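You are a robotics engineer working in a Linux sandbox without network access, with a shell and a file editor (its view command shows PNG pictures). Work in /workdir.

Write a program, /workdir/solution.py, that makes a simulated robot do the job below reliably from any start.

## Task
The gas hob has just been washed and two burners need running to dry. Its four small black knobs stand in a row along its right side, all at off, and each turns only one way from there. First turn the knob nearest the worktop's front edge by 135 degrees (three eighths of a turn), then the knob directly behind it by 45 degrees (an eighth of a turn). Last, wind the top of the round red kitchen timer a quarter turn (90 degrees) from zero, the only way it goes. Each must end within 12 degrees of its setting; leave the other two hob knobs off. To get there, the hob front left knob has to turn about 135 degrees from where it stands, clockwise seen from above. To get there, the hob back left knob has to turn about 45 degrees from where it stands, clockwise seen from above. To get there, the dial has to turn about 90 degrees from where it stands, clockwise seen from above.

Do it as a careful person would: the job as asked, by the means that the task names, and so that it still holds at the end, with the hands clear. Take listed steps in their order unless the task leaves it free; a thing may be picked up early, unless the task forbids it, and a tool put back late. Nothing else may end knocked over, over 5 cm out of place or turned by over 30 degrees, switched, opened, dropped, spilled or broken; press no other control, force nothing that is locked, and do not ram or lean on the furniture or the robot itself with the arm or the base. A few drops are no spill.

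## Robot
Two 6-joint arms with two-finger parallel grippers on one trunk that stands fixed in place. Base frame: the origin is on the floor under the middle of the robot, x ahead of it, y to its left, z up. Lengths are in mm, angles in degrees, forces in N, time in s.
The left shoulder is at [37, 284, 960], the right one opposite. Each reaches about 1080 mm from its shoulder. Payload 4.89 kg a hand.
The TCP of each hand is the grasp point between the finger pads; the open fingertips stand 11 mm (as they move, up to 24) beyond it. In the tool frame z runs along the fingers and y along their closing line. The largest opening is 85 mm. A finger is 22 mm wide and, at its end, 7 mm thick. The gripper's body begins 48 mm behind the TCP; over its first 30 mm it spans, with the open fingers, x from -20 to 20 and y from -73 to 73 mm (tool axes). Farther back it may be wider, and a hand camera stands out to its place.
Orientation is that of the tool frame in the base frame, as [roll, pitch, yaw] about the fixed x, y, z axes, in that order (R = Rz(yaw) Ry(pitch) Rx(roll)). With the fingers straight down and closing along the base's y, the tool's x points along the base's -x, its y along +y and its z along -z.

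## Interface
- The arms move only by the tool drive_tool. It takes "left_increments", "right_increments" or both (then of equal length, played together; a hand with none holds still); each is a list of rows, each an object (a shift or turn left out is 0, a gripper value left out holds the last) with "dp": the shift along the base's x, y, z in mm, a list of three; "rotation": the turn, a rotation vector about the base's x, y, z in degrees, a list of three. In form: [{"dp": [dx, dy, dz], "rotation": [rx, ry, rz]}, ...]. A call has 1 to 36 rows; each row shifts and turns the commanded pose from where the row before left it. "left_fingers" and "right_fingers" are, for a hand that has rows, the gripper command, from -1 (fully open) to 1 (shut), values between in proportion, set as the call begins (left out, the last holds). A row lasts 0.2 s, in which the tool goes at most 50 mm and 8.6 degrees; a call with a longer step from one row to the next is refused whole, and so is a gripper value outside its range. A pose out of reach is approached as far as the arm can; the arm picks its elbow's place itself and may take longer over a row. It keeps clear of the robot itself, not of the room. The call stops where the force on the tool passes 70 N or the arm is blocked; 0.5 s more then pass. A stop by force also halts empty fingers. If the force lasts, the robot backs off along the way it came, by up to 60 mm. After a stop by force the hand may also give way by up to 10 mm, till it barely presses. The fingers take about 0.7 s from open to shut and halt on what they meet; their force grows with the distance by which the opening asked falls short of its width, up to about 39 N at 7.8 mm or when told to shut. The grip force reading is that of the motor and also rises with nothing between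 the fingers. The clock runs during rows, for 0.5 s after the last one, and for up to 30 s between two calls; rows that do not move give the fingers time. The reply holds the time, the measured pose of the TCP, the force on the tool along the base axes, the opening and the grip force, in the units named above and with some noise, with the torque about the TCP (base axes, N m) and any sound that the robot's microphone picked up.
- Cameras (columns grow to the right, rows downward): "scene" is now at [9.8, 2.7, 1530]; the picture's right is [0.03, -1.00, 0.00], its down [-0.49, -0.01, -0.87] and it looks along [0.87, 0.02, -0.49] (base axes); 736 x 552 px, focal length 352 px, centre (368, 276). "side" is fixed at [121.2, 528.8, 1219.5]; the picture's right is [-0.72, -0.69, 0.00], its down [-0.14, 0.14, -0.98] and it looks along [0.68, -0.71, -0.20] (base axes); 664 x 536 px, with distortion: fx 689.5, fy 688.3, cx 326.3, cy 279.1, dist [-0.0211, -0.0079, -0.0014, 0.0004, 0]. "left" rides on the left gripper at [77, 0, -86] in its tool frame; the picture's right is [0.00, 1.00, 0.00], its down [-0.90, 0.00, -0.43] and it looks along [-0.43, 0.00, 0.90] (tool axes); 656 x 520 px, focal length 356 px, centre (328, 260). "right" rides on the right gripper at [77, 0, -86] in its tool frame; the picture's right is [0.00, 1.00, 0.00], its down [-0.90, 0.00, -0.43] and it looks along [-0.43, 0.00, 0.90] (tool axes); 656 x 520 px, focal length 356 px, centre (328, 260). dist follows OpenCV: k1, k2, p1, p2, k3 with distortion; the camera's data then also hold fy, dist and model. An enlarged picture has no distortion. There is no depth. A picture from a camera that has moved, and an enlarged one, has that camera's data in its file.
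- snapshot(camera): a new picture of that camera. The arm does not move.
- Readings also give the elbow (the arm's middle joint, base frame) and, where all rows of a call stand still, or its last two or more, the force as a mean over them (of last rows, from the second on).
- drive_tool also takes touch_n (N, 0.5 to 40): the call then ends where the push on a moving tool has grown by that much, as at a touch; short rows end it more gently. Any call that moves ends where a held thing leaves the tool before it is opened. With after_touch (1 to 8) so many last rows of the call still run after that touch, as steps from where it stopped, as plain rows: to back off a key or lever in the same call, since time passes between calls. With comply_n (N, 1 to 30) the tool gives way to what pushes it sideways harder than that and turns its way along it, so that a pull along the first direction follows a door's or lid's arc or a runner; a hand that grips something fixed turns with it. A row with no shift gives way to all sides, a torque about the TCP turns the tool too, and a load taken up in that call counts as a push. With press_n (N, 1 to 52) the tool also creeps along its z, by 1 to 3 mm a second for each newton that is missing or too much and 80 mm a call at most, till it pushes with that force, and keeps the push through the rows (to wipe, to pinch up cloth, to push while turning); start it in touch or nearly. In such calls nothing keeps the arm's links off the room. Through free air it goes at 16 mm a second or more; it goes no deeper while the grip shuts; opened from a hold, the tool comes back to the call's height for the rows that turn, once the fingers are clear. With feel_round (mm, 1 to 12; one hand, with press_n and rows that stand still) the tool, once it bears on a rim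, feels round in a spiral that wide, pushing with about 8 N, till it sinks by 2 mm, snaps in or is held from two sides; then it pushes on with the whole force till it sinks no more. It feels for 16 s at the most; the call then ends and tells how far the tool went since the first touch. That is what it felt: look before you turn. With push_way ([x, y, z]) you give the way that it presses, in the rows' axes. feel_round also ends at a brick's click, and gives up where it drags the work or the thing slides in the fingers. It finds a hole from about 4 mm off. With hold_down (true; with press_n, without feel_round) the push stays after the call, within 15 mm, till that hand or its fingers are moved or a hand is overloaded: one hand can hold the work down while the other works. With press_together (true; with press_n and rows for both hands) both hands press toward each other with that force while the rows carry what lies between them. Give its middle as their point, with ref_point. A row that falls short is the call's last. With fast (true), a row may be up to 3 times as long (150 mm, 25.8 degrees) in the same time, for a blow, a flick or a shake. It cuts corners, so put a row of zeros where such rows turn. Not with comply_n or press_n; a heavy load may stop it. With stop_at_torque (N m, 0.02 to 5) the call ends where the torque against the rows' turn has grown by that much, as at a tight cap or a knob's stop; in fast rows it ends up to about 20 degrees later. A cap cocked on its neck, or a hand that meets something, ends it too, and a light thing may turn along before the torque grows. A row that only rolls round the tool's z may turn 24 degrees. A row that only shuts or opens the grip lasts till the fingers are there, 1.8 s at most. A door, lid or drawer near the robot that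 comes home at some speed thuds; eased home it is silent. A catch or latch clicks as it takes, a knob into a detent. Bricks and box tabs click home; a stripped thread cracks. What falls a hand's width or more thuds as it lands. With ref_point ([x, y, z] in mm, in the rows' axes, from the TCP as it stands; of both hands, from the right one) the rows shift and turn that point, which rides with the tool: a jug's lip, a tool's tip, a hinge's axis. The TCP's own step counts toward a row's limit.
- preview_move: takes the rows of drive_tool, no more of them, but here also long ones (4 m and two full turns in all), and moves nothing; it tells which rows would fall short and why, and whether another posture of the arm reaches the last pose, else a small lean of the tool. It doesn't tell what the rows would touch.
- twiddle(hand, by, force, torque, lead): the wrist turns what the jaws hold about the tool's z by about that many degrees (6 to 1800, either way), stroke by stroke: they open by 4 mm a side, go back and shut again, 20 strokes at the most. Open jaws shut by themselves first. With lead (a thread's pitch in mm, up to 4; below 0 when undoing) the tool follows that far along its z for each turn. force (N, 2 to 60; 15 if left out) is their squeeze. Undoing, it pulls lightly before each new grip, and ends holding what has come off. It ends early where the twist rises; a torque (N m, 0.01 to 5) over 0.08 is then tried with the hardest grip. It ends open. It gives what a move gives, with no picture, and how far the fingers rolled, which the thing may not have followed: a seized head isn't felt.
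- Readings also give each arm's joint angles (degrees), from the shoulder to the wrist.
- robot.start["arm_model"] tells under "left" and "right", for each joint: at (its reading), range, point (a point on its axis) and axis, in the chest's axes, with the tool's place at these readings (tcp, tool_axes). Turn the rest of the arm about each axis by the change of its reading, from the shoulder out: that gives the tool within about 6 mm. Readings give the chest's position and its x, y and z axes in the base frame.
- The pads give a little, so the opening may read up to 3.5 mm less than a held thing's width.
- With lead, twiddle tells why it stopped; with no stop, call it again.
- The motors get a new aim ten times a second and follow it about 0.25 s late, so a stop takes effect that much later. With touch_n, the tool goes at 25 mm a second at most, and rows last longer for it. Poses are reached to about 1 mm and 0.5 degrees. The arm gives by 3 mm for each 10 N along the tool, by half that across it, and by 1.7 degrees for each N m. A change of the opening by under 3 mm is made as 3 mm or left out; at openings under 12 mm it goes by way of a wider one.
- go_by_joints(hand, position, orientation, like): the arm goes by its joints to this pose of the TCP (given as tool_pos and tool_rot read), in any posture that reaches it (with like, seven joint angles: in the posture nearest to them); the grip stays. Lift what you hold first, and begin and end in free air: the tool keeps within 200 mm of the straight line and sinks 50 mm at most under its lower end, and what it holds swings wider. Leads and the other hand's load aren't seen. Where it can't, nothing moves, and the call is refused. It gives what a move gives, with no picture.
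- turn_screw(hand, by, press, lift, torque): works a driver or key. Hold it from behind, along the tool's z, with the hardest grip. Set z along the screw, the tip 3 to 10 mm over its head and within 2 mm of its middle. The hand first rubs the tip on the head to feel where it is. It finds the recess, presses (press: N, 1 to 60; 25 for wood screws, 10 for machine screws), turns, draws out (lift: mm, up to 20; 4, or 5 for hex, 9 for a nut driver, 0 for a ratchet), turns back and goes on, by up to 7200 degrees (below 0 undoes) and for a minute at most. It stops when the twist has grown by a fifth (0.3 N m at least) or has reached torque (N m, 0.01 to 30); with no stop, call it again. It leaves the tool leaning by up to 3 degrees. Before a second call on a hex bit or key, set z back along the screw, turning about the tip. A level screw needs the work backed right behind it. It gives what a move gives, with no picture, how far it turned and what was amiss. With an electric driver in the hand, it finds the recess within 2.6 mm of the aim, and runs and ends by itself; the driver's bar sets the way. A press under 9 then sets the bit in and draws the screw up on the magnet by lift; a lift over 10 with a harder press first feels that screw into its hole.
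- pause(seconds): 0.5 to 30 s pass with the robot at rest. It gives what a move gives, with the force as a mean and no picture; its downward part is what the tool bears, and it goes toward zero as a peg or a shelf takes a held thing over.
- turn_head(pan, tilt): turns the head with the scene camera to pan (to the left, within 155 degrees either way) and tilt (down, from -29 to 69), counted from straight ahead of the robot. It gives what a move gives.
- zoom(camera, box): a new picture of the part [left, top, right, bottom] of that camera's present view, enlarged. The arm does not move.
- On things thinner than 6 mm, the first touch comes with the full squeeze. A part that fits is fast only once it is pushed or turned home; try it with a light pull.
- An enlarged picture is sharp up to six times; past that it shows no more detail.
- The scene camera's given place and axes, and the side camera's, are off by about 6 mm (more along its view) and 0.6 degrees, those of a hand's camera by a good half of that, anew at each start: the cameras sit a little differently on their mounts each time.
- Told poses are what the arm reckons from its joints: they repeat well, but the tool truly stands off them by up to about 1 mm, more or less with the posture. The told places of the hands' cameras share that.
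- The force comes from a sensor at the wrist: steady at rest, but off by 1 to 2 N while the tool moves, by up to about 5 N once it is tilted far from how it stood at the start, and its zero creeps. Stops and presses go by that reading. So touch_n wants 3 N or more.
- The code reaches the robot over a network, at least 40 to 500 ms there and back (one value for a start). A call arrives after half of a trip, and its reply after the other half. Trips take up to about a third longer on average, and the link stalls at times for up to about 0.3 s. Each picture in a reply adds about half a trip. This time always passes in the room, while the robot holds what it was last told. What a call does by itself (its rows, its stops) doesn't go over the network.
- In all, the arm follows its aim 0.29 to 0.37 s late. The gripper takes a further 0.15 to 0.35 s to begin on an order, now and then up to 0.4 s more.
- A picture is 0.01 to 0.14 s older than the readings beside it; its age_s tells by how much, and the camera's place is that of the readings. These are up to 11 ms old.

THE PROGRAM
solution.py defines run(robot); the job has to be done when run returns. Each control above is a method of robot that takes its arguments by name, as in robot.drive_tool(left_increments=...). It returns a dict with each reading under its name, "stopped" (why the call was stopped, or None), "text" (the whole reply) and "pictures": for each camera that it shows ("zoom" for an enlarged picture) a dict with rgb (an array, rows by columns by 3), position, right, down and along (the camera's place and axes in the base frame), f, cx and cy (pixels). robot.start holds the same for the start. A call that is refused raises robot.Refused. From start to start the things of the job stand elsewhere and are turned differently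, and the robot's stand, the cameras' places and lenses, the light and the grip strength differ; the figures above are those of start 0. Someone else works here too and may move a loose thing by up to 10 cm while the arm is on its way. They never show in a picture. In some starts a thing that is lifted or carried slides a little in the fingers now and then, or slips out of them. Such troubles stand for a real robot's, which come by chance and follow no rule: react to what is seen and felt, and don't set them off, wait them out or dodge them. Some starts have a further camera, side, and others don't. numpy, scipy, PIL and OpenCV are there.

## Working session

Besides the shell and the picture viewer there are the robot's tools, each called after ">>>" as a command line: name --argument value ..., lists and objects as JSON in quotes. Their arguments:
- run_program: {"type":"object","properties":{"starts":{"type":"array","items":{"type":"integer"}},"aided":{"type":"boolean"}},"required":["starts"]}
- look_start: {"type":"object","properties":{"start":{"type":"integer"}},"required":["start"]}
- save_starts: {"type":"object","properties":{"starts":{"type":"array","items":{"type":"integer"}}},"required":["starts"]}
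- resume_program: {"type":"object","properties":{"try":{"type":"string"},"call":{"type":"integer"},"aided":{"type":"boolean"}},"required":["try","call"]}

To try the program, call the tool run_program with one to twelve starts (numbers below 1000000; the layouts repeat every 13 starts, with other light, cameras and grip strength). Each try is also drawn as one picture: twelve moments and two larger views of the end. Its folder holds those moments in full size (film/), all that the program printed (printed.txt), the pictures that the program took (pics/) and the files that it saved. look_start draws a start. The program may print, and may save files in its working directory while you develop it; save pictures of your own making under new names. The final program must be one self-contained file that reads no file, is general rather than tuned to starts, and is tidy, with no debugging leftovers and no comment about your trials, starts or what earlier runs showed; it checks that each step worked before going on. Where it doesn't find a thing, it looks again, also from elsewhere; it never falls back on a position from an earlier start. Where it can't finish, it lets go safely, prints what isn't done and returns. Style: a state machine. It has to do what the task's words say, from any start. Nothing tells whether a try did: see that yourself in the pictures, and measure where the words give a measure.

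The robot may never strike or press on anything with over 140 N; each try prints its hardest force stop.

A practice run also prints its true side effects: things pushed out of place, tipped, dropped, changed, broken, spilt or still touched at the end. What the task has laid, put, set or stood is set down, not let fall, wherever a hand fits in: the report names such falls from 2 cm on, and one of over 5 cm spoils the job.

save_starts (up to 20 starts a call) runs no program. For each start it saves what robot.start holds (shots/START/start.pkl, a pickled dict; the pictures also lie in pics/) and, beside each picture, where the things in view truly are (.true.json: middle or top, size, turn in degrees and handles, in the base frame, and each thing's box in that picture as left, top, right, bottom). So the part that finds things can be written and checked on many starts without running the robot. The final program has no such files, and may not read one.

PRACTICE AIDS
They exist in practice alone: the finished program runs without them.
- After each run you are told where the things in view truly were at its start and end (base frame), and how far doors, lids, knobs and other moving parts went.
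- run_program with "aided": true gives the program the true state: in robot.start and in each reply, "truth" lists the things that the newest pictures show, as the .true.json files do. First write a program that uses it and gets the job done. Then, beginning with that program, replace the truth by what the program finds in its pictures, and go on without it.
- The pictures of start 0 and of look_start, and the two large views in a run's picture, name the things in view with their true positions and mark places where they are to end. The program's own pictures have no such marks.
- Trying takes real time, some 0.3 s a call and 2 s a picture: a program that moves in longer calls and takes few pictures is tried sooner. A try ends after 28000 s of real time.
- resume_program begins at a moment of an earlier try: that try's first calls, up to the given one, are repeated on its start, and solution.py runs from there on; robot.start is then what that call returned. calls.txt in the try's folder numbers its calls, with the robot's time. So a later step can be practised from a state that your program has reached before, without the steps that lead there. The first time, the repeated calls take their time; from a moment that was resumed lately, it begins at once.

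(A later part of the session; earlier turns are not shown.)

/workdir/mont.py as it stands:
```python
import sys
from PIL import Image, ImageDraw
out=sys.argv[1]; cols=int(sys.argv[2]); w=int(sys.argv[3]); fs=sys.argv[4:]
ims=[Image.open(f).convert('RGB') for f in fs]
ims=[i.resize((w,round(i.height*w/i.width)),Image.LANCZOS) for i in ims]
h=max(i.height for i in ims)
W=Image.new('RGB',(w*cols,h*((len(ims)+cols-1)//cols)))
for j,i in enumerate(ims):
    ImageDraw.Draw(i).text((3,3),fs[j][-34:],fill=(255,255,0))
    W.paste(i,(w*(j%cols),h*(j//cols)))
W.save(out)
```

View /workdir/pics/a.png

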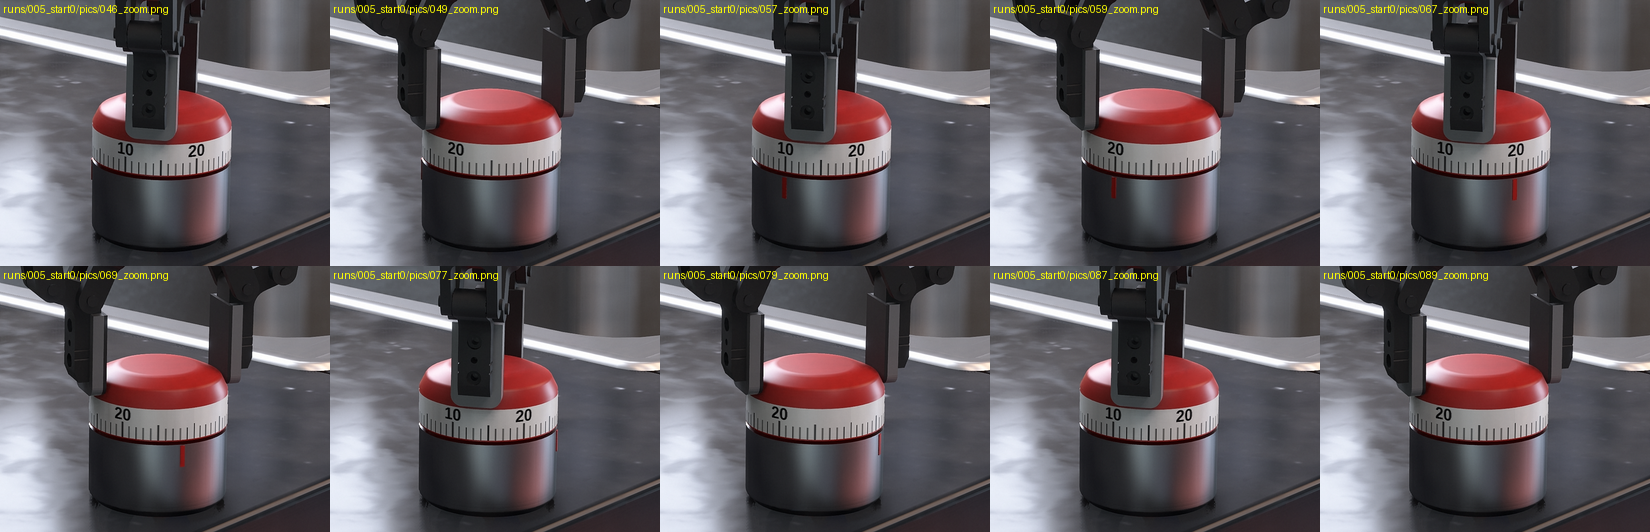

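```bash
cd /workdir; mkdir -p parts
cat > parts/motion.py <<'E'
# ---------------------------------------------------------------- geometry

class Trouble(Exception):
    """A step that cannot be carried out."""


def wrap(angle):
    return (angle + 180.0) % 360.0 - 180.0


def level(azimuth):
    """Horizontal unit vector(s) at an azimuth, counted anticlockwise from the base's x."""
    a = np.radians(azimuth)
    return np.stack([np.cos(a), np.sin(a), np.zeros_like(a)], axis=-1)


def azimuth_of(vector):
    return math.degrees(math.atan2(vector[1], vector[0]))


@dataclass
class Pose:
    """TCP place, spin about the vertical, and lean of the fingers (a level vector, degrees)."""
    place: np.ndarray
    spin: float
    lean: np.ndarray

    @property
    def rotation(self):
        return (Rotation.from_rotvec(np.cross(self.lean, UP), degrees=True)
                * Rotation.from_rotvec(UP * self.spin, degrees=True) * FINGERS_DOWN)

    @property
    def pointing(self):
        return self.rotation.apply(UP)

    def shifted(self, shift):
        return Pose(self.place + shift, self.spin, self.lean)

    def backed(self, distance):
        return self.shifted(-distance * self.pointing)

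    def toward(self, other, share):
        return Pose(self.place + share * (other.place - self.place),
                    self.spin + share * (other.spin - self.spin),
                    self.lean + share * (other.lean - self.lean))

    def turned(self, pivot, clockwise):
        """This pose, carried round the vertical through pivot."""
        turn = Rotation.from_rotvec(-UP * clockwise, degrees=True)
        return Pose(pivot + turn.apply(self.place - pivot), self.spin - clockwise,
                    turn.apply(self.lean))


def rows_along(poses):
    return [{"dp": (b.place - a.place).tolist(),
             "rotation": (b.rotation * a.rotation.inv()).as_rotvec(degrees=True).tolist()}
            for a, b in zip(poses, poses[1:])]


def still(count):
    return [{"dp": [0.0, 0.0, 0.0]} for _ in range(count)]


# ---------------------------------------------------------------- arms

class Arm:
    """One arm: what it can reach, and its moves."""

    def __init__(self, robot, name):
        self.robot, self.name, self.reply = robot, name, robot.start
        model = robot.start["arm_model"][name]
        joints, axes = np.array(model["point"]), np.array(model["axis"])
        self.base = joints[0] + robot.start["chest position"]
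        self.sidestep = (joints[6] - joints[0]) @ axes[1]
        self.upper_arm = norm(np.cross(joints[3] - joints[1], axes[1]))
        self.forearm = norm(np.cross(joints[4] - joints[3], axes[1]))
        self.wrist = abs((joints[6] - joints[5]) @ axes[5])
        self.hand = abs((model["tcp"] - joints[5]) @ axes[6])
        self.rest = Pose(self.base + REST_OFFSET, 0.0, np.zeros(3))

    def reading(self, what):
        return np.array(self.reply[f"{self.name}_{what}"], dtype=float)

    def heading(self, point):
        """Azimuth of the arm's plane when its wrist is over point."""
        way = (point - self.base)[:2]
        return azimuth_of(way) - math.degrees(math.asin(np.clip(self.sidestep / norm(way), -1, 1)))

    def reaches(self, pose, bend=ELBOW_BEND):
        """Whether pose leaves the elbow bent and the last wrist joint off its limits."""
        x, y, z = pose.rotation.as_matrix().T
        wrist = pose.place - self.hand * z
        ahead = level(self.heading(wrist))
        link = np.cross(z, np.cross(UP, ahead))
        link /= norm(link)
        span = wrist - self.wrist * link - self.base
        longest = (self.upper_arm + self.forearm) * math.cos(math.radians(bend / 2))
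        roll = math.degrees(math.atan2(link @ y, -link @ x))
        return SHORTEST_SPAN < math.hypot(span @ ahead, span[2]) < longest and abs(roll) < ROLL_LIMIT

    def unwound(self, pose):
        """pose, with its spin counted so that the wrist gets there without passing its limit."""
        heading = self.heading(pose.place)
        return Pose(pose.place, heading + wrap(pose.spin - heading), pose.lean)

    @property
    def pose(self):
        rotation = Rotation.from_euler("xyz", self.reading("tool_rot"), degrees=True)
        z = rotation.apply(UP)
        lean = level(azimuth_of(z)) * math.degrees(math.atan2(norm(z[:2]), -z[2]))
        unspun = Pose(self.reading("tool_pos"), 0.0, lean)
        spin = (unspun.rotation.inv() * rotation).as_rotvec(degrees=True)[2]
        return self.unwound(Pose(unspun.place, -spin, lean))

    def drive(self, rows, opening=None, **options):
        """Play rows; True unless the call was stopped."""
        options[f"{self.name}_increments"] = rows
        if opening is not None:
            options[f"{self.name}_fingers"] = 1.0 - 2.0 * opening / WIDE_OPEN
        self.reply = self.robot.drive_tool(**options)
        return not self.reply["stopped"]

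    def glide(self, goal, opening=None, step=35.0, **options):
        """One straight move; True unless it was stopped."""
        start, goal = self.pose, self.unwound(goal)
        turn = abs(goal.spin - start.spin) + norm(goal.lean - start.lean)
        count = max(1, math.ceil(norm(goal.place - start.place) / step), math.ceil(turn / 8.0))
        rows = rows_along([start.toward(goal, i / count) for i in range(count + 1)]) + still(1)
        return all(self.drive(rows[i:i + MOST_ROWS], opening, **options)
                   for i in range(0, len(rows), MOST_ROWS))

    def go(self, goal, opening=None, within=3.0):
        """Move through free air until the hand stands at goal."""
        for _ in range(3):
            if not self.glide(goal, opening):
                raise Trouble(f"the {self.name} arm was stopped: {self.reply['stopped']}")
            miss = norm(self.pose.place - goal.place)
            if miss < within:
                return
        if miss > 5.0:
            raise Trouble(f"the {self.name} arm falls {miss:.0f} mm short")

    def set_fingers(self, opening):
        self.drive(still(5), opening)
        return float(self.reading("grip_width"))

    def turn(self, pivot, clockwise, **options):
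        """Carry the hand round the vertical through pivot; True unless it was stopped."""
        start, count = self.pose, max(2, math.ceil(abs(clockwise) / TURN_STEP))
        arc = [start.turned(pivot, clockwise * i / count) for i in range(count + 1)]
        return self.drive(still(2) + rows_along(arc) + still(1), **options)

    def plan_stroke(self, hold, pivot, clockwise, leans):
        """First pose of a turning stroke, as upright as reach allows; None if there is none."""
        outward = azimuth_of(pivot - self.base)
        for lean in leans:
            for aside in (0, 8, -8, 16, -16):
                first = hold(pivot, outward + aside + clockwise / 2, lean)
                arc = [first.turned(pivot, clockwise * share) for share in (0.0, 0.5, 1.0)]
                if all(self.reaches(pose) and self.reaches(pose.backed(HOVER), bend=FREE_BEND)
                       for pose in arc):
                    return first
        return None


def knob_hold(top, spin, lean):
    """Pose in which the ends of the pads lie against the side of a knob."""
    return Pose(top - KNOB_GRIP_DEPTH * UP, spin, lean * level(spin)).backed(KNOB_PAD_REACH)


def timer_hold(top, spin, lean):
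    """Pose in which the fingertips bear on the cap's sloping shoulder, across its middle.

    Leaning fingers bear with their lower corners, so these are put over the middle.
    """
    pose = Pose(top - SHOULDER_DEPTH * UP, spin, lean * level(spin))
    corner = min(FINGER_CORNER, 0.6 * lean)
    return pose.shifted(-pose.rotation.apply([corner, 0.0, SHOULDER_TIP_REACH]))


def side_view(arm, top, azimuth):
    """Pose over the timer from which the hand camera sees its side near an azimuth, or None."""
    outward = level(azimuth_of(top - arm.base))
    choices = itertools.product((0, 15, -15, 30, -30, 45, -45, 60, -60), (0, 25, -25, 50, -50),
                                (0, 10, 20, 30, 40), (130, 110, 90))
    for aside, twist, lean, distance in sorted(
            choices, key=lambda c: 2 * abs(c[0]) + 0.4 * abs(c[1]) + 0.7 * c[2] - c[3]):
        pose = Pose(np.zeros(3), azimuth + aside + twist - 180.0, lean * outward)
        rotation = pose.rotation
        pose.place = top + distance * level(azimuth + aside) - rotation.apply(HAND_CAMERA)
        pose.place[2] = top[2] + VIEW_HEIGHT + 55.0 * math.sin(math.radians(lean))
        wall = top + TIMER_RADIUS * level(azimuth + aside + np.array([-60.0, 0.0, 60.0])) - 25.0 * UP
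        rays = rotation.inv().apply(wall - pose.place) - HAND_CAMERA
        inward, across = -rays[:, 0] / rays[:, 2], np.abs(rays[:, 1] / rays[:, 2])
        before_fingers = (inward > -0.05) & (inward < 0.58) & (across < 0.7)
        between_fingers = (inward > 0.0) & (inward < 1.1) & (across < 0.36)
        if np.all(before_fingers | between_fingers) and arm.reaches(pose, bend=FREE_BEND):
            return pose
    return None


E
cat > parts/head.py <<'E'
"""Turn on two hob knobs, then wind the kitchen timer a quarter turn.

Lengths are in mm, angles in degrees, forces in N, all in the robot's base frame.
"""
import itertools
import math
from dataclasses import dataclass

import cv2
import numpy as np
from numpy.linalg import norm
from scipy import ndimage
from scipy.optimize import least_squares
from scipy.spatial.transform import Rotation

UP = np.array([0.0, 0.0, 1.0])
FINGERS_DOWN = Rotation.from_matrix(np.diag([-1.0, 1.0, -1.0]))
HAND_CAMERA = np.array([77.0, 0.0, -86.0])
REST_OFFSET = np.array([400.0, 0.0, 220.0])
WIDE_OPEN = 85.3
MOST_ROWS = 36
ELBOW_BEND, FREE_BEND = 22.0, 16.0
SHORTEST_SPAN = 300.0
ROLL_LIMIT = 160.0
TURN_STEP = 5.0
HOVER = 65.0
VIEW_HEIGHT = 40.0
KNOB_GRIP_DEPTH = 12.0
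KNOB_PAD_REACH = 18.0
SHOULDER_DEPTH = 8.0
SHOULDER_TIP_REACH = 19.5
FINGER_CORNER = 9.0
TIMER_RADIUS = 31.0


E
cat parts/head.py parts/motion.py > lib.py; cat > t_reach.py <<'E'
from lib import *
import pickle, json, glob, time
class R: pass
for i in range(13):
    r=R(); r.start=pickle.load(open(f'shots/{i}/start.pkl','rb'))
    th={}
    for f in glob.glob(f'shots/{i}/pics/*.true.json'):
        for t in json.load(open(f))['things']: th[t['name']]=t
    arms=[Arm(r,n) for n in ('left','right')]
    if i==0: print([(a.base,a.sidestep,a.upper_arm,a.forearm,a.wrist,a.hand,a.pose) for a in arms])
    out=[]
    for n,hold,angs in (('hob front left knob',knob_hold,[135]),('hob back left knob',knob_hold,[45]),('dial',timer_hold,[92,46,31])):
        top=np.array(th[n]['centre'])+14*UP
        a=min(arms,key=lambda a:norm(top-a.base))
        ls=[a.plan_stroke(hold,top,g,range(0,60,2)) for g in angs]
        out.append((a.name[0],round(norm((top-a.base)[:2])),[None if l is None else round(norm(l.lean)) for l in ls]))
    t=time.time(); vs=[]
    for az in range(0,360,45):
        v=side_view(a,top,az)
        if v is None: vs.append(None); continue
        c=v.place+v.rotation.apply(HAND_CAMERA)-top
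        vs.append('%d/%d/%d'%(round(wrap(azimuth_of(c)-az)),round(norm(c[:2])),round(norm(v.lean))))
    print(i,out,vs,round(time.time()-t,2))
E
python3 t_reach.py
```

```text
[(array([ 59.9, 419.9, 960. ]), np.float64(-133.96197), np.float64(424.98693453895925), np.float64(392.0275806810512), np.float64(99.97724000000002), np.float64(242.04112), Pose(place=array([ 521.5,  205.5, 1189.5]), spin=np.float64(5.329070518200751e-15), lean=array([-1.12837291e-30, -7.01670930e-15,  0.00000000e+00]))), (array([  59.9, -420.1,  960. ]), np.float64(134.05086), np.float64(424.9610451467174), np.float64(392.0468085050758), np.float64(100.00701999999994), np.float64(242.08727000000002), Pose(place=array([ 567.2, -212.9, 1175.2]), spin=np.float64(0.10000000000001208), lean=array([ 1.22464618e-17, -7.01669861e-15,  0.00000000e+00])))]
0 [('l', 736, [0]), ('l', 849, [0]), ('r', 660, [0, 0, 0])] ['0/110/0', '0/130/0', '0/130/0', '0/130/0', '0/130/0', '0/130/0', '0/130/0', '0/130/0'] 0.01
1 [('l', 821, [0]), ('l', 930, [12]), ('r', 812, [0, 0, 0])] ['0/110/0', '0/130/0', '0/130/0', '0/130/0', '0/130/0', '0/130/0', '0/130/0', '0/130/0'] 0.01
2 [('l', 821, [0]), ('l', 931, [12]), ('r', 752, [0, 0, 0])] ['0/110/0', '0/130/0', '0/130/0', '0/130/0', '0/130/0', '0/130/0', '0/130/0', '0/130/0'] 0.01
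3 [('l', 776, [0]), ('l', 884, [4]), ('r', 932, [22, 16, 16])] ['-60/110/20', '45/130/20', '0/130/20', '0/130/20', '0/130/10', '0/130/10', '0/130/10', '-15/110/20'] 0.13
4 [('l', 754, [0]), ('l', 866, [2]), ('r', 766, [0, 0, 0])] ['0/110/0', '0/130/0', '0/130/0', '0/130/0', '0/130/0', '0/130/0', '0/130/0', '0/130/0'] 0.01
5 [('l', 736, [0]), ('l', 849, [0]), ('r', 876, [8, 6, 6])] ['-15/90/10', '0/90/10', '0/130/10', '0/130/0', '0/130/0', '0/130/0', '0/130/0', '0/130/10'] 0.03
6 [('l', 754, [0]), ('l', 866, [2]), ('r', 704, [0, 0, 0])] ['0/130/0', '0/130/0', '0/130/0', '0/130/0', '0/130/0', '0/130/0', '0/130/0', '0/130/0'] 0.0
7 [('l', 754, [0]), ('l', 865, [2]), ('r', 804, [0, 0, 0])] ['0/110/0', '0/130/0', '0/130/0', '0/130/0', '0/130/0', '0/130/0', '0/130/0', '0/130/0'] 0.01
8 [('l', 821, [0]), ('l', 930, [12]), ('r', 730, [0, 0, 0])] ['0/110/0', '0/130/0', '0/130/0', '0/130/0', '0/130/0', '0/130/0', '0/130/0', '0/130/0'] 0.01
9 [('l', 783, [0]), ('l', 897, [6]), ('l', 827, [0, 0, 0])] ['15/130/10', '0/130/0', '0/130/0', '0/130/0', '0/130/0', '0/130/0', '0/130/0', '0/130/10'] 0.01
10 [('l', 736, [0]), ('l', 849, [0]), ('l', 956, [30, 22, 22])] ['60/90/30', '30/130/20', '0/130/20', '0/130/20', '0/130/20', '0/130/20', '0/90/20', '-45/90/20'] 0.19
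11 [('l', 783, [0]), ('l', 897, [6]), ('r', 782, [0, 0, 0])] ['0/110/0', '0/130/0', '0/130/0', '0/130/0', '0/130/0', '0/130/0', '0/130/0', '0/130/0'] 0.01
12 [('l', 754, [0]), ('l', 866, [2]), ('r', 832, [0, 0, 0])] ['0/90/0', '0/130/10', '0/130/0', '0/130/0', '0/130/0', '0/130/0', '0/130/0', '0/130/0'] 0.01
```

```bash
cd /workdir; cat > parts/aided.py <<'E'
import json
TRUTH={}
class Spy:
    def __init__(s,robot): s._r=robot; s.start=robot.start; s.Refused=robot.Refused; s.note(robot.start)
    def note(s,r):
        for t in r.get('truth',[]): TRUTH[t['name']]=t
        return r
    def __getattr__(s,n):
        f=getattr(s._r,n)
        return lambda **k: s.note(f(**k))
def log(tag,a):
    g=lambda n,k: TRUTH.get(n,{}).get(k)
    p=a.pose
    print(tag,a.reply['t'],p.place,'s%.1f l%.1f'%(p.spin,norm(p.lean)),'F',a.reading('contact_force'),'Mz',a.reading('moment')[2],'w',a.reading('grip_width'),a.reading('grip_force'),'el',a.reading('joint angles')[3],'STOP' if a.reply['stopped'] else '','|',g('hob front left knob','now'),g('hob back left knob','now'),g('dial','now'),g('kitchen timer','yaw'),g('dial','centre'))
def closeup(a,point,size):
    p=a.pose
    v=p.rotation.inv().apply(point-p.place)-HAND_CAMERA
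    z=v@[-0.43,0,0.903]; u=328+356*v[1]/z; w=260+356*(v@[-0.903,0,-0.43])/z
    h=min(260,356*size/z); wd=h*656/520
    u=np.clip(u,wd,656-wd); w=np.clip(w,h,520-h)
    return a.robot.zoom(camera=a.name,box=[int(u-wd),int(w-h),int(u+wd),int(w+h)])
def run(robot):
    robot=Spy(robot)
    arms=[Arm(robot,n) for n in ('left','right')]
    for a in arms: a.go(a.rest,within=10)
    robot.turn_head(pan=0,tilt=36)
    robot.zoom(camera='scene',box=[184,138,552,414])
    for n,g in (('hob front left knob',135),('hob back left knob',45)):
        top=np.array(TRUTH[n]['centre'])+14*UP
        a=min(arms,key=lambda a:norm(top-a.base))
        f=a.plan_stroke(knob_hold,top,g,range(0,40,2))
        a.go(f.turned(top,g).backed(HOVER),60); closeup(a,top-10*UP,50)
        a.go(f.backed(HOVER)); closeup(a,top-10*UP,50); log('hover',a)
        a.go(f.backed(32),52,within=0.5)
        a.glide(f,step=5,touch_n=8); log('down',a)
        a.set_fingers(0); log('shut',a)
        a.turn(top,g,stop_at_torque=1.0); log('turn',a)
        a.set_fingers(52); log('open',a)
        a.go(a.pose.backed(HOVER)); closeup(a,top-10*UP,50)
    a.go(a.rest,WIDE_OPEN,within=10)
    robot.zoom(camera='scene',box=[184,138,552,414])
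    top=np.array(TRUTH['dial']['centre'])+14*UP
    a=min(arms,key=lambda a:norm(top-a.base))
    back=azimuth_of(a.base-top)%360
    for az in (-140,-70,0,70,140):
        v=side_view(a,top,back+az)
        if v is None: continue
        a.go(v); closeup(a,top-25*UP,55); log('view',a)
    top=np.array(TRUTH['dial']['centre'])+14*UP
    for n,leans in ((1,range(0,14,2)),(2,range(0,50,2))):
        f=a.plan_stroke(timer_hold,top,92/n,leans)
        if f is not None: break
    a.go(f.shifted(12*UP).backed(35),56)
    for i in range(n):
        a.go(f.shifted(12*UP),56,within=0.5); log('over',a)
        a.glide(f.shifted(-8*UP),step=2,touch_n=6); log('touch',a)
        a.drive(still(6),press_n=35,push_way=[0,0,-1]); log('press',a)
        closeup(a,top-15*UP,55)
        a.turn(top,92/n,press_n=35,push_way=[0,0,-1]); log('wind',a)
        closeup(a,top-15*UP,55)
        a.set_fingers(78); log('open',a)
        a.drive([{'dp':[0,0,35]}]+still(1)); log('up',a)
    a.go(a.pose.backed(35),WIDE_OPEN)
    for az in (0,):
        v=side_view(a,top,back+az)
        a.go(v); closeup(a,top-25*UP,55); log('view',a)
    a.go(a.rest,within=10); log('end',a)
    print(' '*2500)
E
cat parts/head.py parts/motion.py parts/aided.py > solution.py
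```

```text
(no output)
```

>>> run_program --starts '[1,3,10]' --aided true

```text
start 1: the program ran to its end; ended at 100 s after 55 calls; force stops 0; side effects: none; picture: runs/006_start1/film.png
truly, at the start (base frame, mm): hob front left knob middle [800.0, 65.0, 930.0], turned to 0.0 degrees (shut 0.0, open 160.0); hob back left knob middle [920.0, 65.0, 930.0], turned to 0.0 degrees (shut 0.0, open 160.0); dial middle [839.0, -191.0, 958.0], turned to 0.0 degrees (shut 0.0, open 355.0); kitchen timer middle [839.0, -191.0, 927.0], turned 82.0 degrees
truly, at the end (base frame, mm): hob front left knob middle [800.0, 65.0, 930.0], turned to 134.5 degrees (shut 0.0, open 160.0); hob back left knob middle [920.0, 65.0, 930.0], turned to 45.3 degrees (shut 0.0, open 160.0); dial middle [840.0, -191.0, 958.0], turned to 89.6 degrees (shut 0.0, open 355.0); oven mode dial middle [689.0, 480.0, 810.0], turned to 0.0 degrees (shut 0.0, open 270.0); jam spoon middle [720.0, 780.0, 1064.0], turned -173.0 degrees
truly, parts that move: hob front left knob turns from 0 (shut) to 160 (open) degrees: 0 at the start, 0 to 134.5 on the way, 134.5 at the end; hob back left knob turns from 0 (shut) to 160 (open) degrees: 0 at the start, 0 to 45.3 on the way, 45.3 at the end; dial turns from 0 (shut) to 355 (open) degrees: 0 at the start, 0 to 90.7 on the way, 89.6 at the end; oven mode dial turns from 0 (shut) to 270 (open) degrees: 0 at the start, 0 to 0 on the way, 0 at the end; oven temperature dial turns from 0 (shut) to 260 (open) degrees: 0 at the start, 0 to 0 on the way, 0 at the end; hob back right knob turns from 0 (shut) to 160 (open) degrees: 0 at the start, 0 to 0 on the way, 0 at the end; hob front right knob turns from 0 (shut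) to 160 (open) degrees: 0 at the start, 0 to 0 on the way, 0 at the end; top cutlery unit drawer slides from 0 (shut) to 445 (open) mm: 0 at the start, 0 to 0 on the way, 0 at the end

start 3: the program ran to its end; ended at 127 s after 61 calls; force stops 0; side effects: none; picture: runs/006_start3/film.png
truly, at the start (base frame, mm): hob front left knob middle [750.0, 65.0, 930.0], turned to 0.0 degrees (shut 0.0, open 160.0); hob back left knob middle [870.0, 65.0, 930.0], turned to 0.0 degrees (shut 0.0, open 160.0); dial middle [980.0, -272.0, 958.0], turned to 0.0 degrees (shut 0.0, open 355.0); oven temperature dial middle [639.0, 140.0, 810.0], turned to 0.0 degrees (shut 0.0, open 260.0); oven mode dial middle [639.0, 480.0, 810.0], turned to 0.0 degrees (shut 0.0, open 270.0)
truly, at the end (base frame, mm): hob front left knob middle [750.0, 65.0, 930.0], turned to 134.7 degrees (shut 0.0, open 160.0); hob back left knob middle [870.0, 65.0, 930.0], turned to 45.0 degrees (shut 0.0, open 160.0); dial middle [980.0, -271.0, 958.0], turned to 88.8 degrees (shut 0.0, open 355.0); blue spatula middle [713.0, 727.0, 1052.0], turned -117.0 degrees; oven mode dial middle [639.0, 480.0, 810.0], turned to 0.0 degrees (shut 0.0, open 270.0); jam spoon middle [670.0, 780.0, 1064.0], turned -173.0 degrees; yellow spoon rest middle [720.0, 661.0, 918.0], turned 8.0 degrees
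truly, parts that move: hob front left knob turns from 0 (shut) to 160 (open) degrees: 0 at the start, 0 to 134.7 on the way, 134.7 at the end; hob back left knob turns from 0 (shut) to 160 (open) degrees: 0 at the start, 0 to 45 on the way, 45 at the end; dial turns from 0 (shut) to 355 (open) degrees: 0 at the start, 0 to 90.1 on the way, 88.8 at the end; oven temperature dial turns from 0 (shut) to 260 (open) degrees: 0 at the start, 0 to 0 on the way, 0 at the end; oven mode dial turns from 0 (shut) to 270 (open) degrees: 0 at the start, 0 to 0 on the way, 0 at the end; hob back right knob turns from 0 (shut) to 160 (open) degrees: 0 at the start, 0 to 0 on the way, 0 at the end; hob front right knob turns from 0 (shut) to 160 (open) degrees: 0 at the start, 0 to 0 on the way, 0 at the end; top cutlery unit drawer slides from 0 (shut) to 445 (open) mm: 0 at the start, 0 to 0 on the way, 0 at the end

start 10: the program ran to its end; ended at 128 s after 65 calls; force stops 0; side effects: none; picture: runs/006_start10/film.png
truly, at the start (base frame, mm): hob front left knob middle [750.0, 165.0, 930.0], turned to 0.0 degrees (shut 0.0, open 160.0); hob back left knob middle [870.0, 165.0, 930.0], turned to 0.0 degrees (shut 0.0, open 160.0); dial middle [952.0, 77.0, 958.0], turned to 0.0 degrees (shut 0.0, open 355.0); oven temperature dial middle [639.0, 240.0, 810.0], turned to 0.0 degrees (shut 0.0, open 260.0); oven mode dial middle [639.0, 580.0, 810.0], turned to 0.0 degrees (shut 0.0, open 270.0); yellow spoon rest middle [720.0, 761.0, 918.0], turned 8.0 degrees
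truly, at the end (base frame, mm): hob front left knob middle [750.0, 165.0, 930.0], turned to 135.2 degrees (shut 0.0, open 160.0); hob back left knob middle [870.0, 165.0, 930.0], turned to 45.3 degrees (shut 0.0, open 160.0); dial middle [954.0, 75.0, 958.0], turned to 16.3 degrees (shut 0.0, open 355.0); oven mode dial middle [639.0, 580.0, 810.0], turned to 0.0 degrees (shut 0.0, open 270.0); oven temperature dial middle [639.0, 240.0, 810.0], turned to 0.0 degrees (shut 0.0, open 260.0)
truly, parts that move: hob front left knob turns from 0 (shut) to 160 (open) degrees: 0 at the start, 0 to 135.2 on the way, 135.2 at the end; hob back left knob turns from 0 (shut) to 160 (open) degrees: 0 at the start, 0 to 45.3 on the way, 45.3 at the end; dial turns from 0 (shut) to 355 (open) degrees: 0 at the start, 0 to 17.7 on the way, 16.3 at the end; oven temperature dial turns from 0 (shut) to 260 (open) degrees: 0 at the start, 0 to 0 on the way, 0 at the end; oven mode dial turns from 0 (shut) to 270 (open) degrees: 0 at the start, 0 to 0 on the way, 0 at the end; hob back right knob turns from 0 (shut) to 160 (open) degrees: 0 at the start, 0 to 0 on the way, 0 at the end; hob front right knob turns from 0 (shut) to 160 (open) degrees: 0 at the start, 0 to 0 on the way, 0 at the end; top cutlery unit drawer slides from 0 (shut) to 445 (open) mm: 0 at the start, 0 to 0 on the way, 0 at the end
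```

```bash
cd /workdir; for d in $(ls -d runs/* | tail -3); do echo $d; grep -vE "^(view|hover| *$)" $d/printed.txt | tr -s ' ' | cut -c1-200; done
```

```text
runs/006_start1
down 21.0 [799.6 65. 949.1] s41.7 l0.0 F [0.3 0. 0.7] Mz 0.0 w 52.5 0.1 el 48.2 | 0.0 0.0 0.0 82.0 [839.0, -191.0, 958.0]
shut 23.1 [799.7 64.9 949.6] s41.8 l0.1 F [ 1.3 -0.5 -0.1] Mz -0.06 w 34.9 32.4 el 48.1 | -0.0 0.0 0.0 82.0 [839.0, -191.0, 958.0]
turn 29.8 [800.1 65.5 950.2] s-93.1 l0.1 F [1.7 0.4 0.9] Mz 0.0 w 34.9 32.2 el 47.8 | 134.5 0.0 0.0 82.0 [839.0, -191.0, 958.0]
open 32.1 [800.1 65.5 950.2] s-93.1 l0.1 F [0.1 0.7 0.4] Mz 0.0 w 52.5 0.1 el 47.8 | 134.5 0.0 0.0 82.0 [839.0, -191.0, 958.0]
down 45.2 [916.4 64.8 949.2] s0.1 l12.0 F [0. 1.1 0. ] Mz 0.01 w 52.5 0.0 el 23.5 | 134.5 0.0 0.0 82.0 [839.0, -191.0, 958.0]
shut 47.5 [916.5 65. 949.3] s0.1 l12.0 F [-0.4 3. 0.7] Mz 0.03 w 34.9 32.9 el 23.5 | 134.5 0.1 0.0 82.0 [839.0, -191.0, 958.0]
turn 50.7 [917.3 67.3 949. ] s-45.0 l12.0 F [1.4 1.4 0.8] Mz -0.03 w 34.9 33.1 el 24.1 | 134.5 45.3 0.0 82.0 [839.0, -191.0, 958.0]
open 53.0 [917.3 67.3 949. ] s-45.0 l12.0 F [0.2 0.8 0.7] Mz -0.03 w 51.5 0.0 el 24.1 | 134.5 45.3 0.0 82.0 [839.0, -191.0, 958.0]
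over 79.5 [ 839.3 -191.3 995.4] s62.3 l0.1 F [-1.6 0.1 0.8] Mz -0.03 w 56.0 0.0 el 45.6 | 134.5 45.3 0.0 82.0 [839.0, -191.0, 958.0]
touch 81.9 [ 839.1 -190.9 983.9] s62.3 l0.2 F [-0.9 -0.4 0.9] Mz 0.0 w 57.6 18.7 el 47.3 STOP | 134.5 45.3 0.0 82.0 [839.0, -191.0, 958.0]
press 83.8 [ 839. -190.9 983.8] s62.3 l0.3 F [-4. -1.4 33.5] Mz -0.02 w 57.6 18.8 el 47.2 | 134.5 45.3 0.0 82.0 [839.0, -191.0, 958.0]
wind 89.1 [ 839.1 -190.7 982.7] s-29.1 l0.4 F [-4.4 -1.3 35.4] Mz 0.12 w 58.2 20.9 el 47.2 | 134.5 45.3 90.7 82.0 [839.0, -191.0, 958.0]
open 92.3 [ 840. -191. 983.3] s-29.1 l0.4 F [-0.6 -0.4 -0.3] Mz -0.02 w 78.4 0.0 el 47.1 | 134.5 45.3 90.4 82.0 [840.0, -191.0, 958.0]
up 93.4 [ 839.2 -190.7 998. ] s-29.6 l0.2 F [-0.7 -0.7 -0.1] Mz -0.05 w 78.4 0.1 el 44.7 | 134.5 45.3 90.3 82.0 [840.0, -191.0, 958.0]
end 100.3 [ 461. -418.9 1179.7] s0.4 l0.1 F [-0.1 0. -0.4] Mz -0.05 w 85.1 0.0 el 97.4 | 134.5 45.3 89.6 82.0 [840.0, -191.0, 958.0]
runs/006_start10
down 22.1 [750.4 165.1 950. ] s46.9 l0.1 F [0. 0.1 0.2] Mz 0.01 w 52.4 0.1 el 70.9 | 0.0 0.0 0.0 180.0 [952.0, 77.0, 958.0]
shut 24.6 [750.1 165.4 950.3] s46.9 l0.3 F [-1.5 0.6 3.3] Mz 0.04 w 34.7 41.2 el 70.8 | 0.1 0.0 0.0 180.0 [952.0, 77.0, 958.0]
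turn 31.8 [750.1 166. 950.9] s-88.1 l0.2 F [-0.4 3.5 3.5] Mz 0.03 w 34.7 40.7 el 71.1 | 135.1 0.0 0.0 180.0 [952.0, 77.0, 958.0]
open 35.0 [750.2 165.9 951.1] s-88.2 l0.2 F [ 0. -0.2 0. ] Mz 0.0 w 52.4 0.0 el 71.0 | 135.2 0.0 0.0 180.0 [952.0, 77.0, 958.0]
down 46.0 [870. 165.3 950.2] s5.0 l0.1 F [ 0.4 -0.2 0.4] Mz 0.01 w 52.4 0.1 el 37.2 | 135.2 0.0 0.0 180.0 [952.0, 77.0, 958.0]
shut 48.2 [870. 165.6 950.4] s5.0 l0.1 F [ 0.3 -1.2 0.9] Mz 0.06 w 34.7 41.1 el 37.2 | 135.2 0.1 0.0 180.0 [952.0, 77.0, 958.0]
turn 51.5 [870. 165.8 950.6] s-40.1 l0.1 F [0. 0.2 2.7] Mz -0.05 w 34.7 40.8 el 37.4 | 135.2 45.3 0.0 180.0 [952.0, 77.0, 958.0]
open 53.8 [870.1 165.7 949.4] s-40.1 l0.1 F [ 0.5 -0.2 0.6] Mz 0.01 w 52.4 0.0 el 37.5 | 135.2 45.3 0.0 180.0 [952.0, 77.0, 958.0]
over 88.8 [953.9 76.8 997.4] s2.0 l21.8 F [0.5 0.3 0.4] Mz -0.01 w 56.4 0.1 el 20.7 | 135.2 45.3 0.0 180.0 [952.0, 77.0, 958.0]
touch 91.3 [952.3 77.5 986.4] s1.9 l22.0 F [0.2 0.2 1. ] Mz -0.02 w 57.3 18.6 el 24.4 STOP | 135.2 45.3 0.0 180.0 [952.0, 77.0, 958.0]
press 92.9 [952.4 77.6 968.6] s1.9 l22.0 F [ 0. 0.1 -0.1] Mz -0.02 w 62.1 19.0 el 27.2 STOP | 135.2 45.3 0.0 180.0 [952.0, 77.0, 958.0]
wind 96.7 [952.8 77.5 933. ] s-43.7 l22.6 F [-1. 0.3 20.6] Mz 0.18 w 61.6 25.4 el 32.8 | 135.2 45.3 13.0 149.0 [952.0, 77.0, 958.0]
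open 99.8 [953.7 77.4 932.1] s-43.8 l22.6 F [-0.3 0.7 0.5] Mz 0.01 w 78.4 0.1 el 32.8 | 135.2 45.3 12.6 149.0 [953.0, 77.0, 958.0]
up 101.0 [952.1 77.6 953.4] s-44.1 l21.7 F [-0.4 0.4 0.1] Mz 0.01 w 78.4 0.0 el 28.9 | 135.2 45.3 12.4 149.0 [953.0, 77.0, 958.0]
over 106.2 [952.7 77.1 997.4] s1.6 l22.0 F [ 0.2 0.4 -1.9] Mz -0.03 w 61.6 19.8 el 22.0 | 135.2 45.3 12.4 -171.0 [953.0, 76.0, 996.0]
touch 109.2 [952.7 77.1 977.4] s1.6 l22.0 F [ 0.3 0.4 -1.1] Mz -0.01 w 61.6 20.6 el 25.7 | 135.2 45.3 12.4 -171.0 [953.0, 76.0, 976.0]
press 111.3 [952.2 77.2 954.4] s2.1 l22.9 F [ 1.4 1.2 17. ] Mz -0.04 w 61.6 21.6 el 30.6 | 135.2 45.3 12.5 -170.0 [953.0, 76.0, 958.0]
wind 115.1 [952.9 75.7 931.7] s-43.6 l23.4 F [-6.2 -5.1 33.8] Mz 0.15 w 62.3 28.0 el 33.8 | 135.2 45.3 17.7 151.0 [953.0, 75.0, 958.0]
open 118.6 [953.8 75.7 931.6] s-43.7 l23.4 F [-0.4 0.7 0.6] Mz -0.01 w 78.0 0.1 el 33.8 | 135.2 45.3 17.3 151.0 [954.0, 75.0, 958.0]
up 119.8 [952. 77.4 943.8] s-44.2 l22.3 F [ 0.2 0.3 -0.5] Mz -0.01 w 78.0 0.0 el 31.1 | 135.2 45.3 17.2 151.0 [954.0, 75.0, 958.0]
end 128.0 [ 459.6 420.1 1180.1] s0.2 l0.2 F [0.5 0. 0. ] Mz 0.0 w 85.1 0.0 el 97.7 | 135.2 45.3 16.4 151.0 [954.0, 75.0, 958.0]
runs/006_start3
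down 20.1 [749.7 64.6 949.6] s40.2 l0.1 F [-0.2 0.5 -0.6] Mz 0.02 w 52.4 0.1 el 61.3 | 0.0 0.0 0.0 101.0 [980.0, -272.0, 958.0]
shut 22.6 [749.5 64.8 949.8] s40.1 l0.1 F [ 1.7 -0.6 -0.1] Mz -0.01 w 35.0 35.5 el 61.2 | -0.0 0.0 0.0 101.0 [980.0, -272.0, 958.0]
turn 29.6 [749.2 64.4 950.5] s-94.9 l0.3 F [-1.3 -2.4 0.4] Mz 0.05 w 34.6 35.3 el 61.2 | 134.5 0.0 0.0 101.0 [980.0, -272.0, 958.0]
open 32.5 [749.1 64.4 950.6] s-95.2 l0.1 F [-0.7 0.7 -1.1] Mz 0.0 w 52.4 0.0 el 61.3 | 134.7 0.0 0.0 101.0 [980.0, -272.0, 958.0]
down 44.8 [868.8 64.9 949.8] s-1.0 l4.0 F [-0.2 0.1 -0.3] Mz -0.02 w 52.4 0.0 el 29.1 | 134.7 0.0 0.0 101.0 [980.0, -272.0, 958.0]
shut 47.3 [868.8 64.4 949.9] s-1.0 l4.0 F [-0.1 -2.8 -0.4] Mz 0.01 w 35.0 35.7 el 29.1 | 134.7 0.0 0.0 101.0 [980.0, -272.0, 958.0]
turn 50.6 [868.8 64.9 950. ] s-46.0 l4.4 F [-1.4 -3. 0.5] Mz -0.05 w 35.0 36.0 el 30.3 | 134.7 45.0 0.0 101.0 [980.0, -272.0, 958.0]
open 52.9 [868.9 66. 950.2] s-46.1 l4.0 F [ 0. -0.1 -1. ] Mz 0.01 w 52.4 0.1 el 30.0 | 134.7 45.0 0.0 101.0 [980.0, -272.0, 958.0]
over 88.1 [ 982.6 -270.5 997.2] s32.3 l16.2 F [ 0. -0.3 -0.6] Mz 0.03 w 56.2 0.0 el 20.1 | 134.7 45.0 0.0 101.0 [980.0, -272.0, 958.0]
touch 90.7 [ 982.3 -271.2 986.4] s32.4 l16.0 F [-0.5 -0.1 0. ] Mz 0.04 w 57.4 20.5 el 23.0 STOP | 134.7 45.0 0.0 101.0 [980.0, -272.0, 958.0]
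press 92.9 [ 982.1 -271.2 986.4] s31.9 l16.4 F [ 2.1 -1.7 34.7] Mz 0.04 w 57.8 20.3 el 24.2 | 134.7 45.0 0.1 100.0 [980.0, -272.0, 958.0]
wind 96.8 [ 982.4 -273.2 986.1] s-13.6 l17.0 F [ 1.1 -2. 35.7] Mz 0.12 w 57.8 21.4 el 25.2 | 134.7 45.0 45.3 100.0 [980.0, -272.0, 958.0]
open 100.6 [ 982.7 -273. 986.1] s-13.7 l17.0 F [-0.5 -0.2 -0.4] Mz 0.02 w 77.9 0.0 el 25.6 | 134.7 45.0 44.9 100.0 [980.0, -272.0, 958.0]
up 101.9 [ 982.4 -272.6 997.7] s-13.7 l15.7 F [-0.4 -0.2 -0.4] Mz 0.01 w 77.9 0.0 el 19.5 | 134.7 45.0 44.7 100.0 [980.0, -272.0, 958.0]
over 104.6 [ 982.9 -270.3 997.3] s31.7 l16.2 F [-0.2 -0.3 -0.4] Mz 0.02 w 55.9 0.0 el 20.3 | 134.7 45.0 44.5 100.0 [980.0, -272.0, 958.0]
touch 107.3 [ 983. -270.4 987.3] s32.2 l16.0 F [-0.7 -0.1 0.1] Mz 0.03 w 56.6 2.6 el 22.2 STOP | 134.7 45.0 44.3 100.0 [980.0, -272.0, 958.0]
press 110.0 [ 982.5 -270.4 983.6] s32.3 l16.8 F [ 1.7 -0.4 33.8] Mz 0.12 w 59.7 20.2 el 25.3 | 134.7 45.0 44.2 100.0 [980.0, -272.0, 958.0]
wind 114.0 [ 983. -272.6 983.5] s-13.8 l17.2 F [ 1.9 -1.4 34.6] Mz 0.13 w 60.0 21.7 el 25.5 | 134.7 45.0 90.0 100.0 [980.0, -272.0, 958.0]
open 117.7 [ 983.2 -272.5 983.4] s-13.9 l17.1 F [-0.6 -0.7 -0.1] Mz 0.04 w 78.3 0.1 el 25.8 | 134.7 45.0 89.7 100.0 [980.0, -271.0, 958.0]
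up 119.0 [ 983.1 -272.4 994.8] s-14.0 l16.0 F [-0.3 -0.4 -0.5] Mz 0.02 w 78.3 0.0 el 20.8 | 134.7 45.0 89.6 100.0 [980.0, -271.0, 958.0]
end 127.2 [ 460.5 -418.4 1180. ] s0.0 l0.1 F [0. 0.2 0. ] Mz 0.0 w 85.1 0.1 el 97.6 | 134.7 45.0 88.8 100.0 [980.0, -271.0, 958.0]
```

```bash
cd /workdir; grep -nE " (8[0-9]|9[0-3])\.[0-9] s" runs/006_start10/calls.txt; python3 - <<'E'
s=open('parts/aided.py').read()
open('parts/spy.py','w').write(s[:s.index('def run(robot)')])
import pickle
m=pickle.load(open('shots/10/start.pkl','rb'))['arm_model']
open('parts/x.py','w').write('MODEL=%r\n'%m+'''
def run(robot):
    robot=Spy(robot); robot.start.setdefault('arm_model',MODEL)
    a=Arm(robot,'left')
    for W in (50,45,40,34,26):
        top=np.array(TRUTH['dial']['centre'])+14*UP
        f=a.plan_stroke(timer_hold,top,46,range(24,50,2))
        print('W',W)
        a.go(f.shifted(20*UP),W,within=0.5); log('over',a)
        a.glide(f.shifted(-4*UP),step=2,touch_n=6); log('touch',a)
        a.drive(still(6),press_n=35,push_way=[0,0,-1]); log('press',a)
        a.turn(top,46,press_n=35,push_way=[0,0,-1]); log('wind',a)
        closeup(a,top-15*UP,55)
        a.set_fingers(78)
        a.drive([{'dp':[0,0,35]}]+still(1)); log('up',a)
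    print(' '*2500)
''')
E
cat parts/head.py parts/motion.py parts/spy.py parts/x.py > solution.py
```

```text
41:41 84.8 s drive_tool
42:42 86.3 s drive_tool
43:43 87.5 s drive_tool
44:44 88.8 s drive_tool
45:45 91.3 s drive_tool
46:46 92.9 s drive_tool
47:47 93.1 s zoom
```

>>> resume_program --try "006_start10" --call 41 --aided true

```text
start 10: the program ran to its end; ended at 179 s after 43 calls; force stops 0; side effects: none; picture: runs/007_start10/film.png
truly, at the start (base frame, mm): hob front left knob middle [750.0, 165.0, 930.0], turned to 0.0 degrees (shut 0.0, open 160.0); hob back left knob middle [870.0, 165.0, 930.0], turned to 0.0 degrees (shut 0.0, open 160.0); dial middle [952.0, 77.0, 958.0], turned to 0.0 degrees (shut 0.0, open 355.0); oven temperature dial middle [639.0, 240.0, 810.0], turned to 0.0 degrees (shut 0.0, open 260.0); oven mode dial middle [639.0, 580.0, 810.0], turned to 0.0 degrees (shut 0.0, open 270.0); yellow spoon rest middle [720.0, 761.0, 918.0], turned 8.0 degrees
truly, at the end (base frame, mm): hob front left knob middle [750.0, 165.0, 930.0], turned to 135.2 degrees (shut 0.0, open 160.0); hob back left knob middle [870.0, 165.0, 930.0], turned to 45.3 degrees (shut 0.0, open 160.0); dial middle [955.0, 77.0, 958.0], turned to 214.6 degrees (shut 0.0, open 355.0); kitchen timer middle [955.0, 77.0, 927.0], turned 178.0 degrees; hob back right knob middle [990.0, 165.0, 930.0], turned to 0.0 degrees (shut 0.0, open 160.0); hob front right knob middle [1110.0, 165.0, 930.0], turned to 0.0 degrees (shut 0.0, open 160.0); top cutlery unit drawer middle [843.0, -140.0, 756.0], slid to 0.0 (shut 0.0, open 445.0); block of washing-up soap middle [980.0, -290.0, 929.0], turned 84.0 degrees; soap dish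 middle [980.0, -290.0, 917.0], turned 84.0 degrees; basil cutting middle [1267.0, -126.0, 1144.0], turned 0.0 degrees; oven temperature dial middle [639.0, 240.0, 810.0], turned to 0.0 degrees (shut 0.0, open 260.0)
truly, parts that move: hob front left knob turns from 0 (shut) to 160 (open) degrees: 0 at the start, 0 to 135.2 on the way, 135.2 at the end; hob back left knob turns from 0 (shut) to 160 (open) degrees: 0 at the start, 0 to 45.3 on the way, 45.3 at the end; dial turns from 0 (shut) to 355 (open) degrees: 0 at the start, 0 to 215.1 on the way, 214.6 at the end; oven temperature dial turns from 0 (shut) to 260 (open) degrees: 0 at the start, 0 to 0 on the way, 0 at the end; oven mode dial turns from 0 (shut) to 270 (open) degrees: 0 at the start, 0 to 0 on the way, 0 at the end; hob back right knob turns from 0 (shut) to 160 (open) degrees: 0 at the start, 0 to 0 on the way, 0 at the end; hob front right knob turns from 0 (shut) to 160 (open) degrees: 0 at the start, 0 to 0 on the way, 0 at the end; top cutlery unit drawer slides from 0 (shut) to 445 (open) mm: 0 at the start, 0 to 0 on the way, 0 at the end
```

```bash
cd /workdir; for d in $(ls -d runs/* | tail -1); do echo $d; grep -vE "^(view|hover|over| *$)" $d/printed.txt | tr -s ' ' | sed 's/135.2 45.3//' | cut -c1-200; done
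```

```text
runs/007_start10
W 50
touch 92.2 [952.1 77.3 992.2] s1.9 l24.0 F [0.1 0.8 1.5] Mz -0.03 w 50.4 0.3 el 27.9 STOP |  0.1 180.0 [952.0, 77.0, 958.0]
press 95.5 [951.2 76.5 990.4] s2.0 l25.3 F [-0.6 -1. 32.1] Mz 0.01 w 52.4 17.7 el 29.8 |  0.1 180.0 [952.0, 77.0, 958.0]
wind 99.0 [950.6 77.5 990.6] s-43.9 l25.3 F [-5.3 0.9 34.4] Mz 0.06 w 52.4 19.3 el 32.7 |  45.2 179.0 [952.0, 77.0, 958.0]
up 103.9 [ 952.1 78.3 1001.3] s-43.6 l24.3 F [-0.4 0.7 0.1] Mz -0.02 w 78.0 0.0 el 27.7 |  44.7 179.0 [953.0, 78.0, 958.0]
W 45
touch 111.9 [953.4 77.9 994.1] s1.8 l24.4 F [-0.1 1.3 1.4] Mz -0.02 w 45.3 0.1 el 27.9 STOP |  44.1 179.0 [953.0, 78.0, 958.0]
press 114.9 [952.7 77.4 992.6] s1.7 l25.0 F [ 0. 0.9 32.6] Mz -0.06 w 48.1 11.8 el 28.9 |  43.2 179.0 [953.0, 78.0, 958.0]
wind 119.0 [952.4 78.7 993.2] s-44.1 l25.0 F [-2.9 2.1 36.1] Mz 0.02 w 44.9 14.9 el 29.9 |  86.5 179.0 [953.0, 77.0, 958.0]
up 123.6 [ 953.5 78.2 1003.8] s-44.1 l24.2 F [-0.5 0.6 -0.3] Mz 0.0 w 78.0 0.1 el 25.9 |  86.0 179.0 [954.0, 77.0, 958.0]
W 40
touch 129.1 [954.2 77. 996.1] s1.6 l23.9 F [0.3 1.2 1.3] Mz -0.04 w 40.0 0.5 el 25.7 STOP |  85.7 179.0 [954.0, 77.0, 958.0]
press 132.2 [953.2 76.9 994.9] s1.9 l25.0 F [-0.5 0.6 33.8] Mz -0.03 w 40.7 12.7 el 28.2 |  84.7 179.0 [954.0, 77.0, 958.0]
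wind 135.7 [953.1 78.6 995.7] s-44.1 l24.8 F [-2.4 2.4 35.8] Mz 0.1 w 38.9 7.0 el 29.0 |  128.9 178.0 [955.0, 77.0, 958.0]
up 140.7 [ 954.8 78.3 1006.6] s-44.0 l24.1 F [-0.2 1.3 -0.3] Mz -0.05 w 78.4 0.1 el 24.5 |  128.4 178.0 [955.0, 77.0, 958.0]
W 34
touch 148.2 [954.9 76.9 997.7] s2.1 l23.9 F [0.9 0.6 1.6] Mz 0.0 w 34.0 0.5 el 24.9 STOP |  127.7 178.0 [955.0, 77.0, 958.0]
press 151.0 [953.9 76.6 996.9] s2.3 l25.3 F [-0.2 0.9 32.3] Mz -0.1 w 34.5 14.4 el 27.9 |  127.1 178.0 [955.0, 77.0, 958.0]
wind 154.4 [953.8 77. 996.8] s-43.5 l25.0 F [-2.4 -2.4 35.8] Mz 0.12 w 33.6 7.0 el 28.5 |  171.1 178.0 [955.0, 77.0, 958.0]
up 159.7 [ 955.4 77.5 1007.7] s-43.6 l24.3 F [-0.3 0.9 0.3] Mz -0.03 w 78.0 0.0 el 24.7 |  170.6 178.0 [955.0, 77.0, 958.0]
W 26
touch 167.4 [955.3 76.6 998.7] s1.8 l24.4 F [0.3 1. 1.4] Mz -0.04 w 25.5 0.0 el 25.7 STOP |  169.8 178.0 [955.0, 77.0, 958.0]
press 169.5 [954.6 76.9 997.9] s2.0 l25.8 F [ 2.1 1.6 33.1] Mz -0.08 w 26.5 3.6 el 28.9 |  169.8 178.0 [955.0, 77.0, 958.0]
wind 173.0 [954. 76.8 997.8] s-43.8 l25.2 F [-1.5 0.3 35.6] Mz 0.11 w 26.9 5.0 el 28.6 |  215.1 178.0 [955.0, 77.0, 958.0]
up 178.5 [ 955.1 77.2 1008.5] s-43.8 l24.4 F [ 0. 0.9 -0.1] Mz -0.04 w 78.4 0.0 el 25.0 |  214.6 178.0 [955.0, 77.0, 958.0]
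```

```bash
cd /workdir
ls runs/006_start10/pics | tr '\n' ' ' | cut -c1-600; python3 mont.py pics/a.png 5 390 runs/006_start10/pics/*zoom.png
```

```text
000_left.json 000_left.png 000_right.json 000_right.png 000_scene.json 000_scene.png 000_side.json 000_side.png 005_zoom.json 005_zoom.png 007_zoom.json 007_zoom.png 010_zoom.json 010_zoom.png 021_zoom.json 021_zoom.png 024_zoom.json 024_zoom.png 026_zoom.json 026_zoom.png 035_zoom.json 035_zoom.png 038_zoom.json 038_zoom.png 041_zoom.json 041_zoom.png 043_zoom.json 043_zoom.png 046_zoom.json 046_zoom.png 048_zoom.json 048_zoom.png 051_zoom.json 051_zoom.png 060_zoom.json 060_zoom.png 063_zoom.json 063_zoom.png 073_zoom.json 073_zoom.png 076_zoom.json 076_zoom.png 082_zoom.json 082_zoom.png 
```

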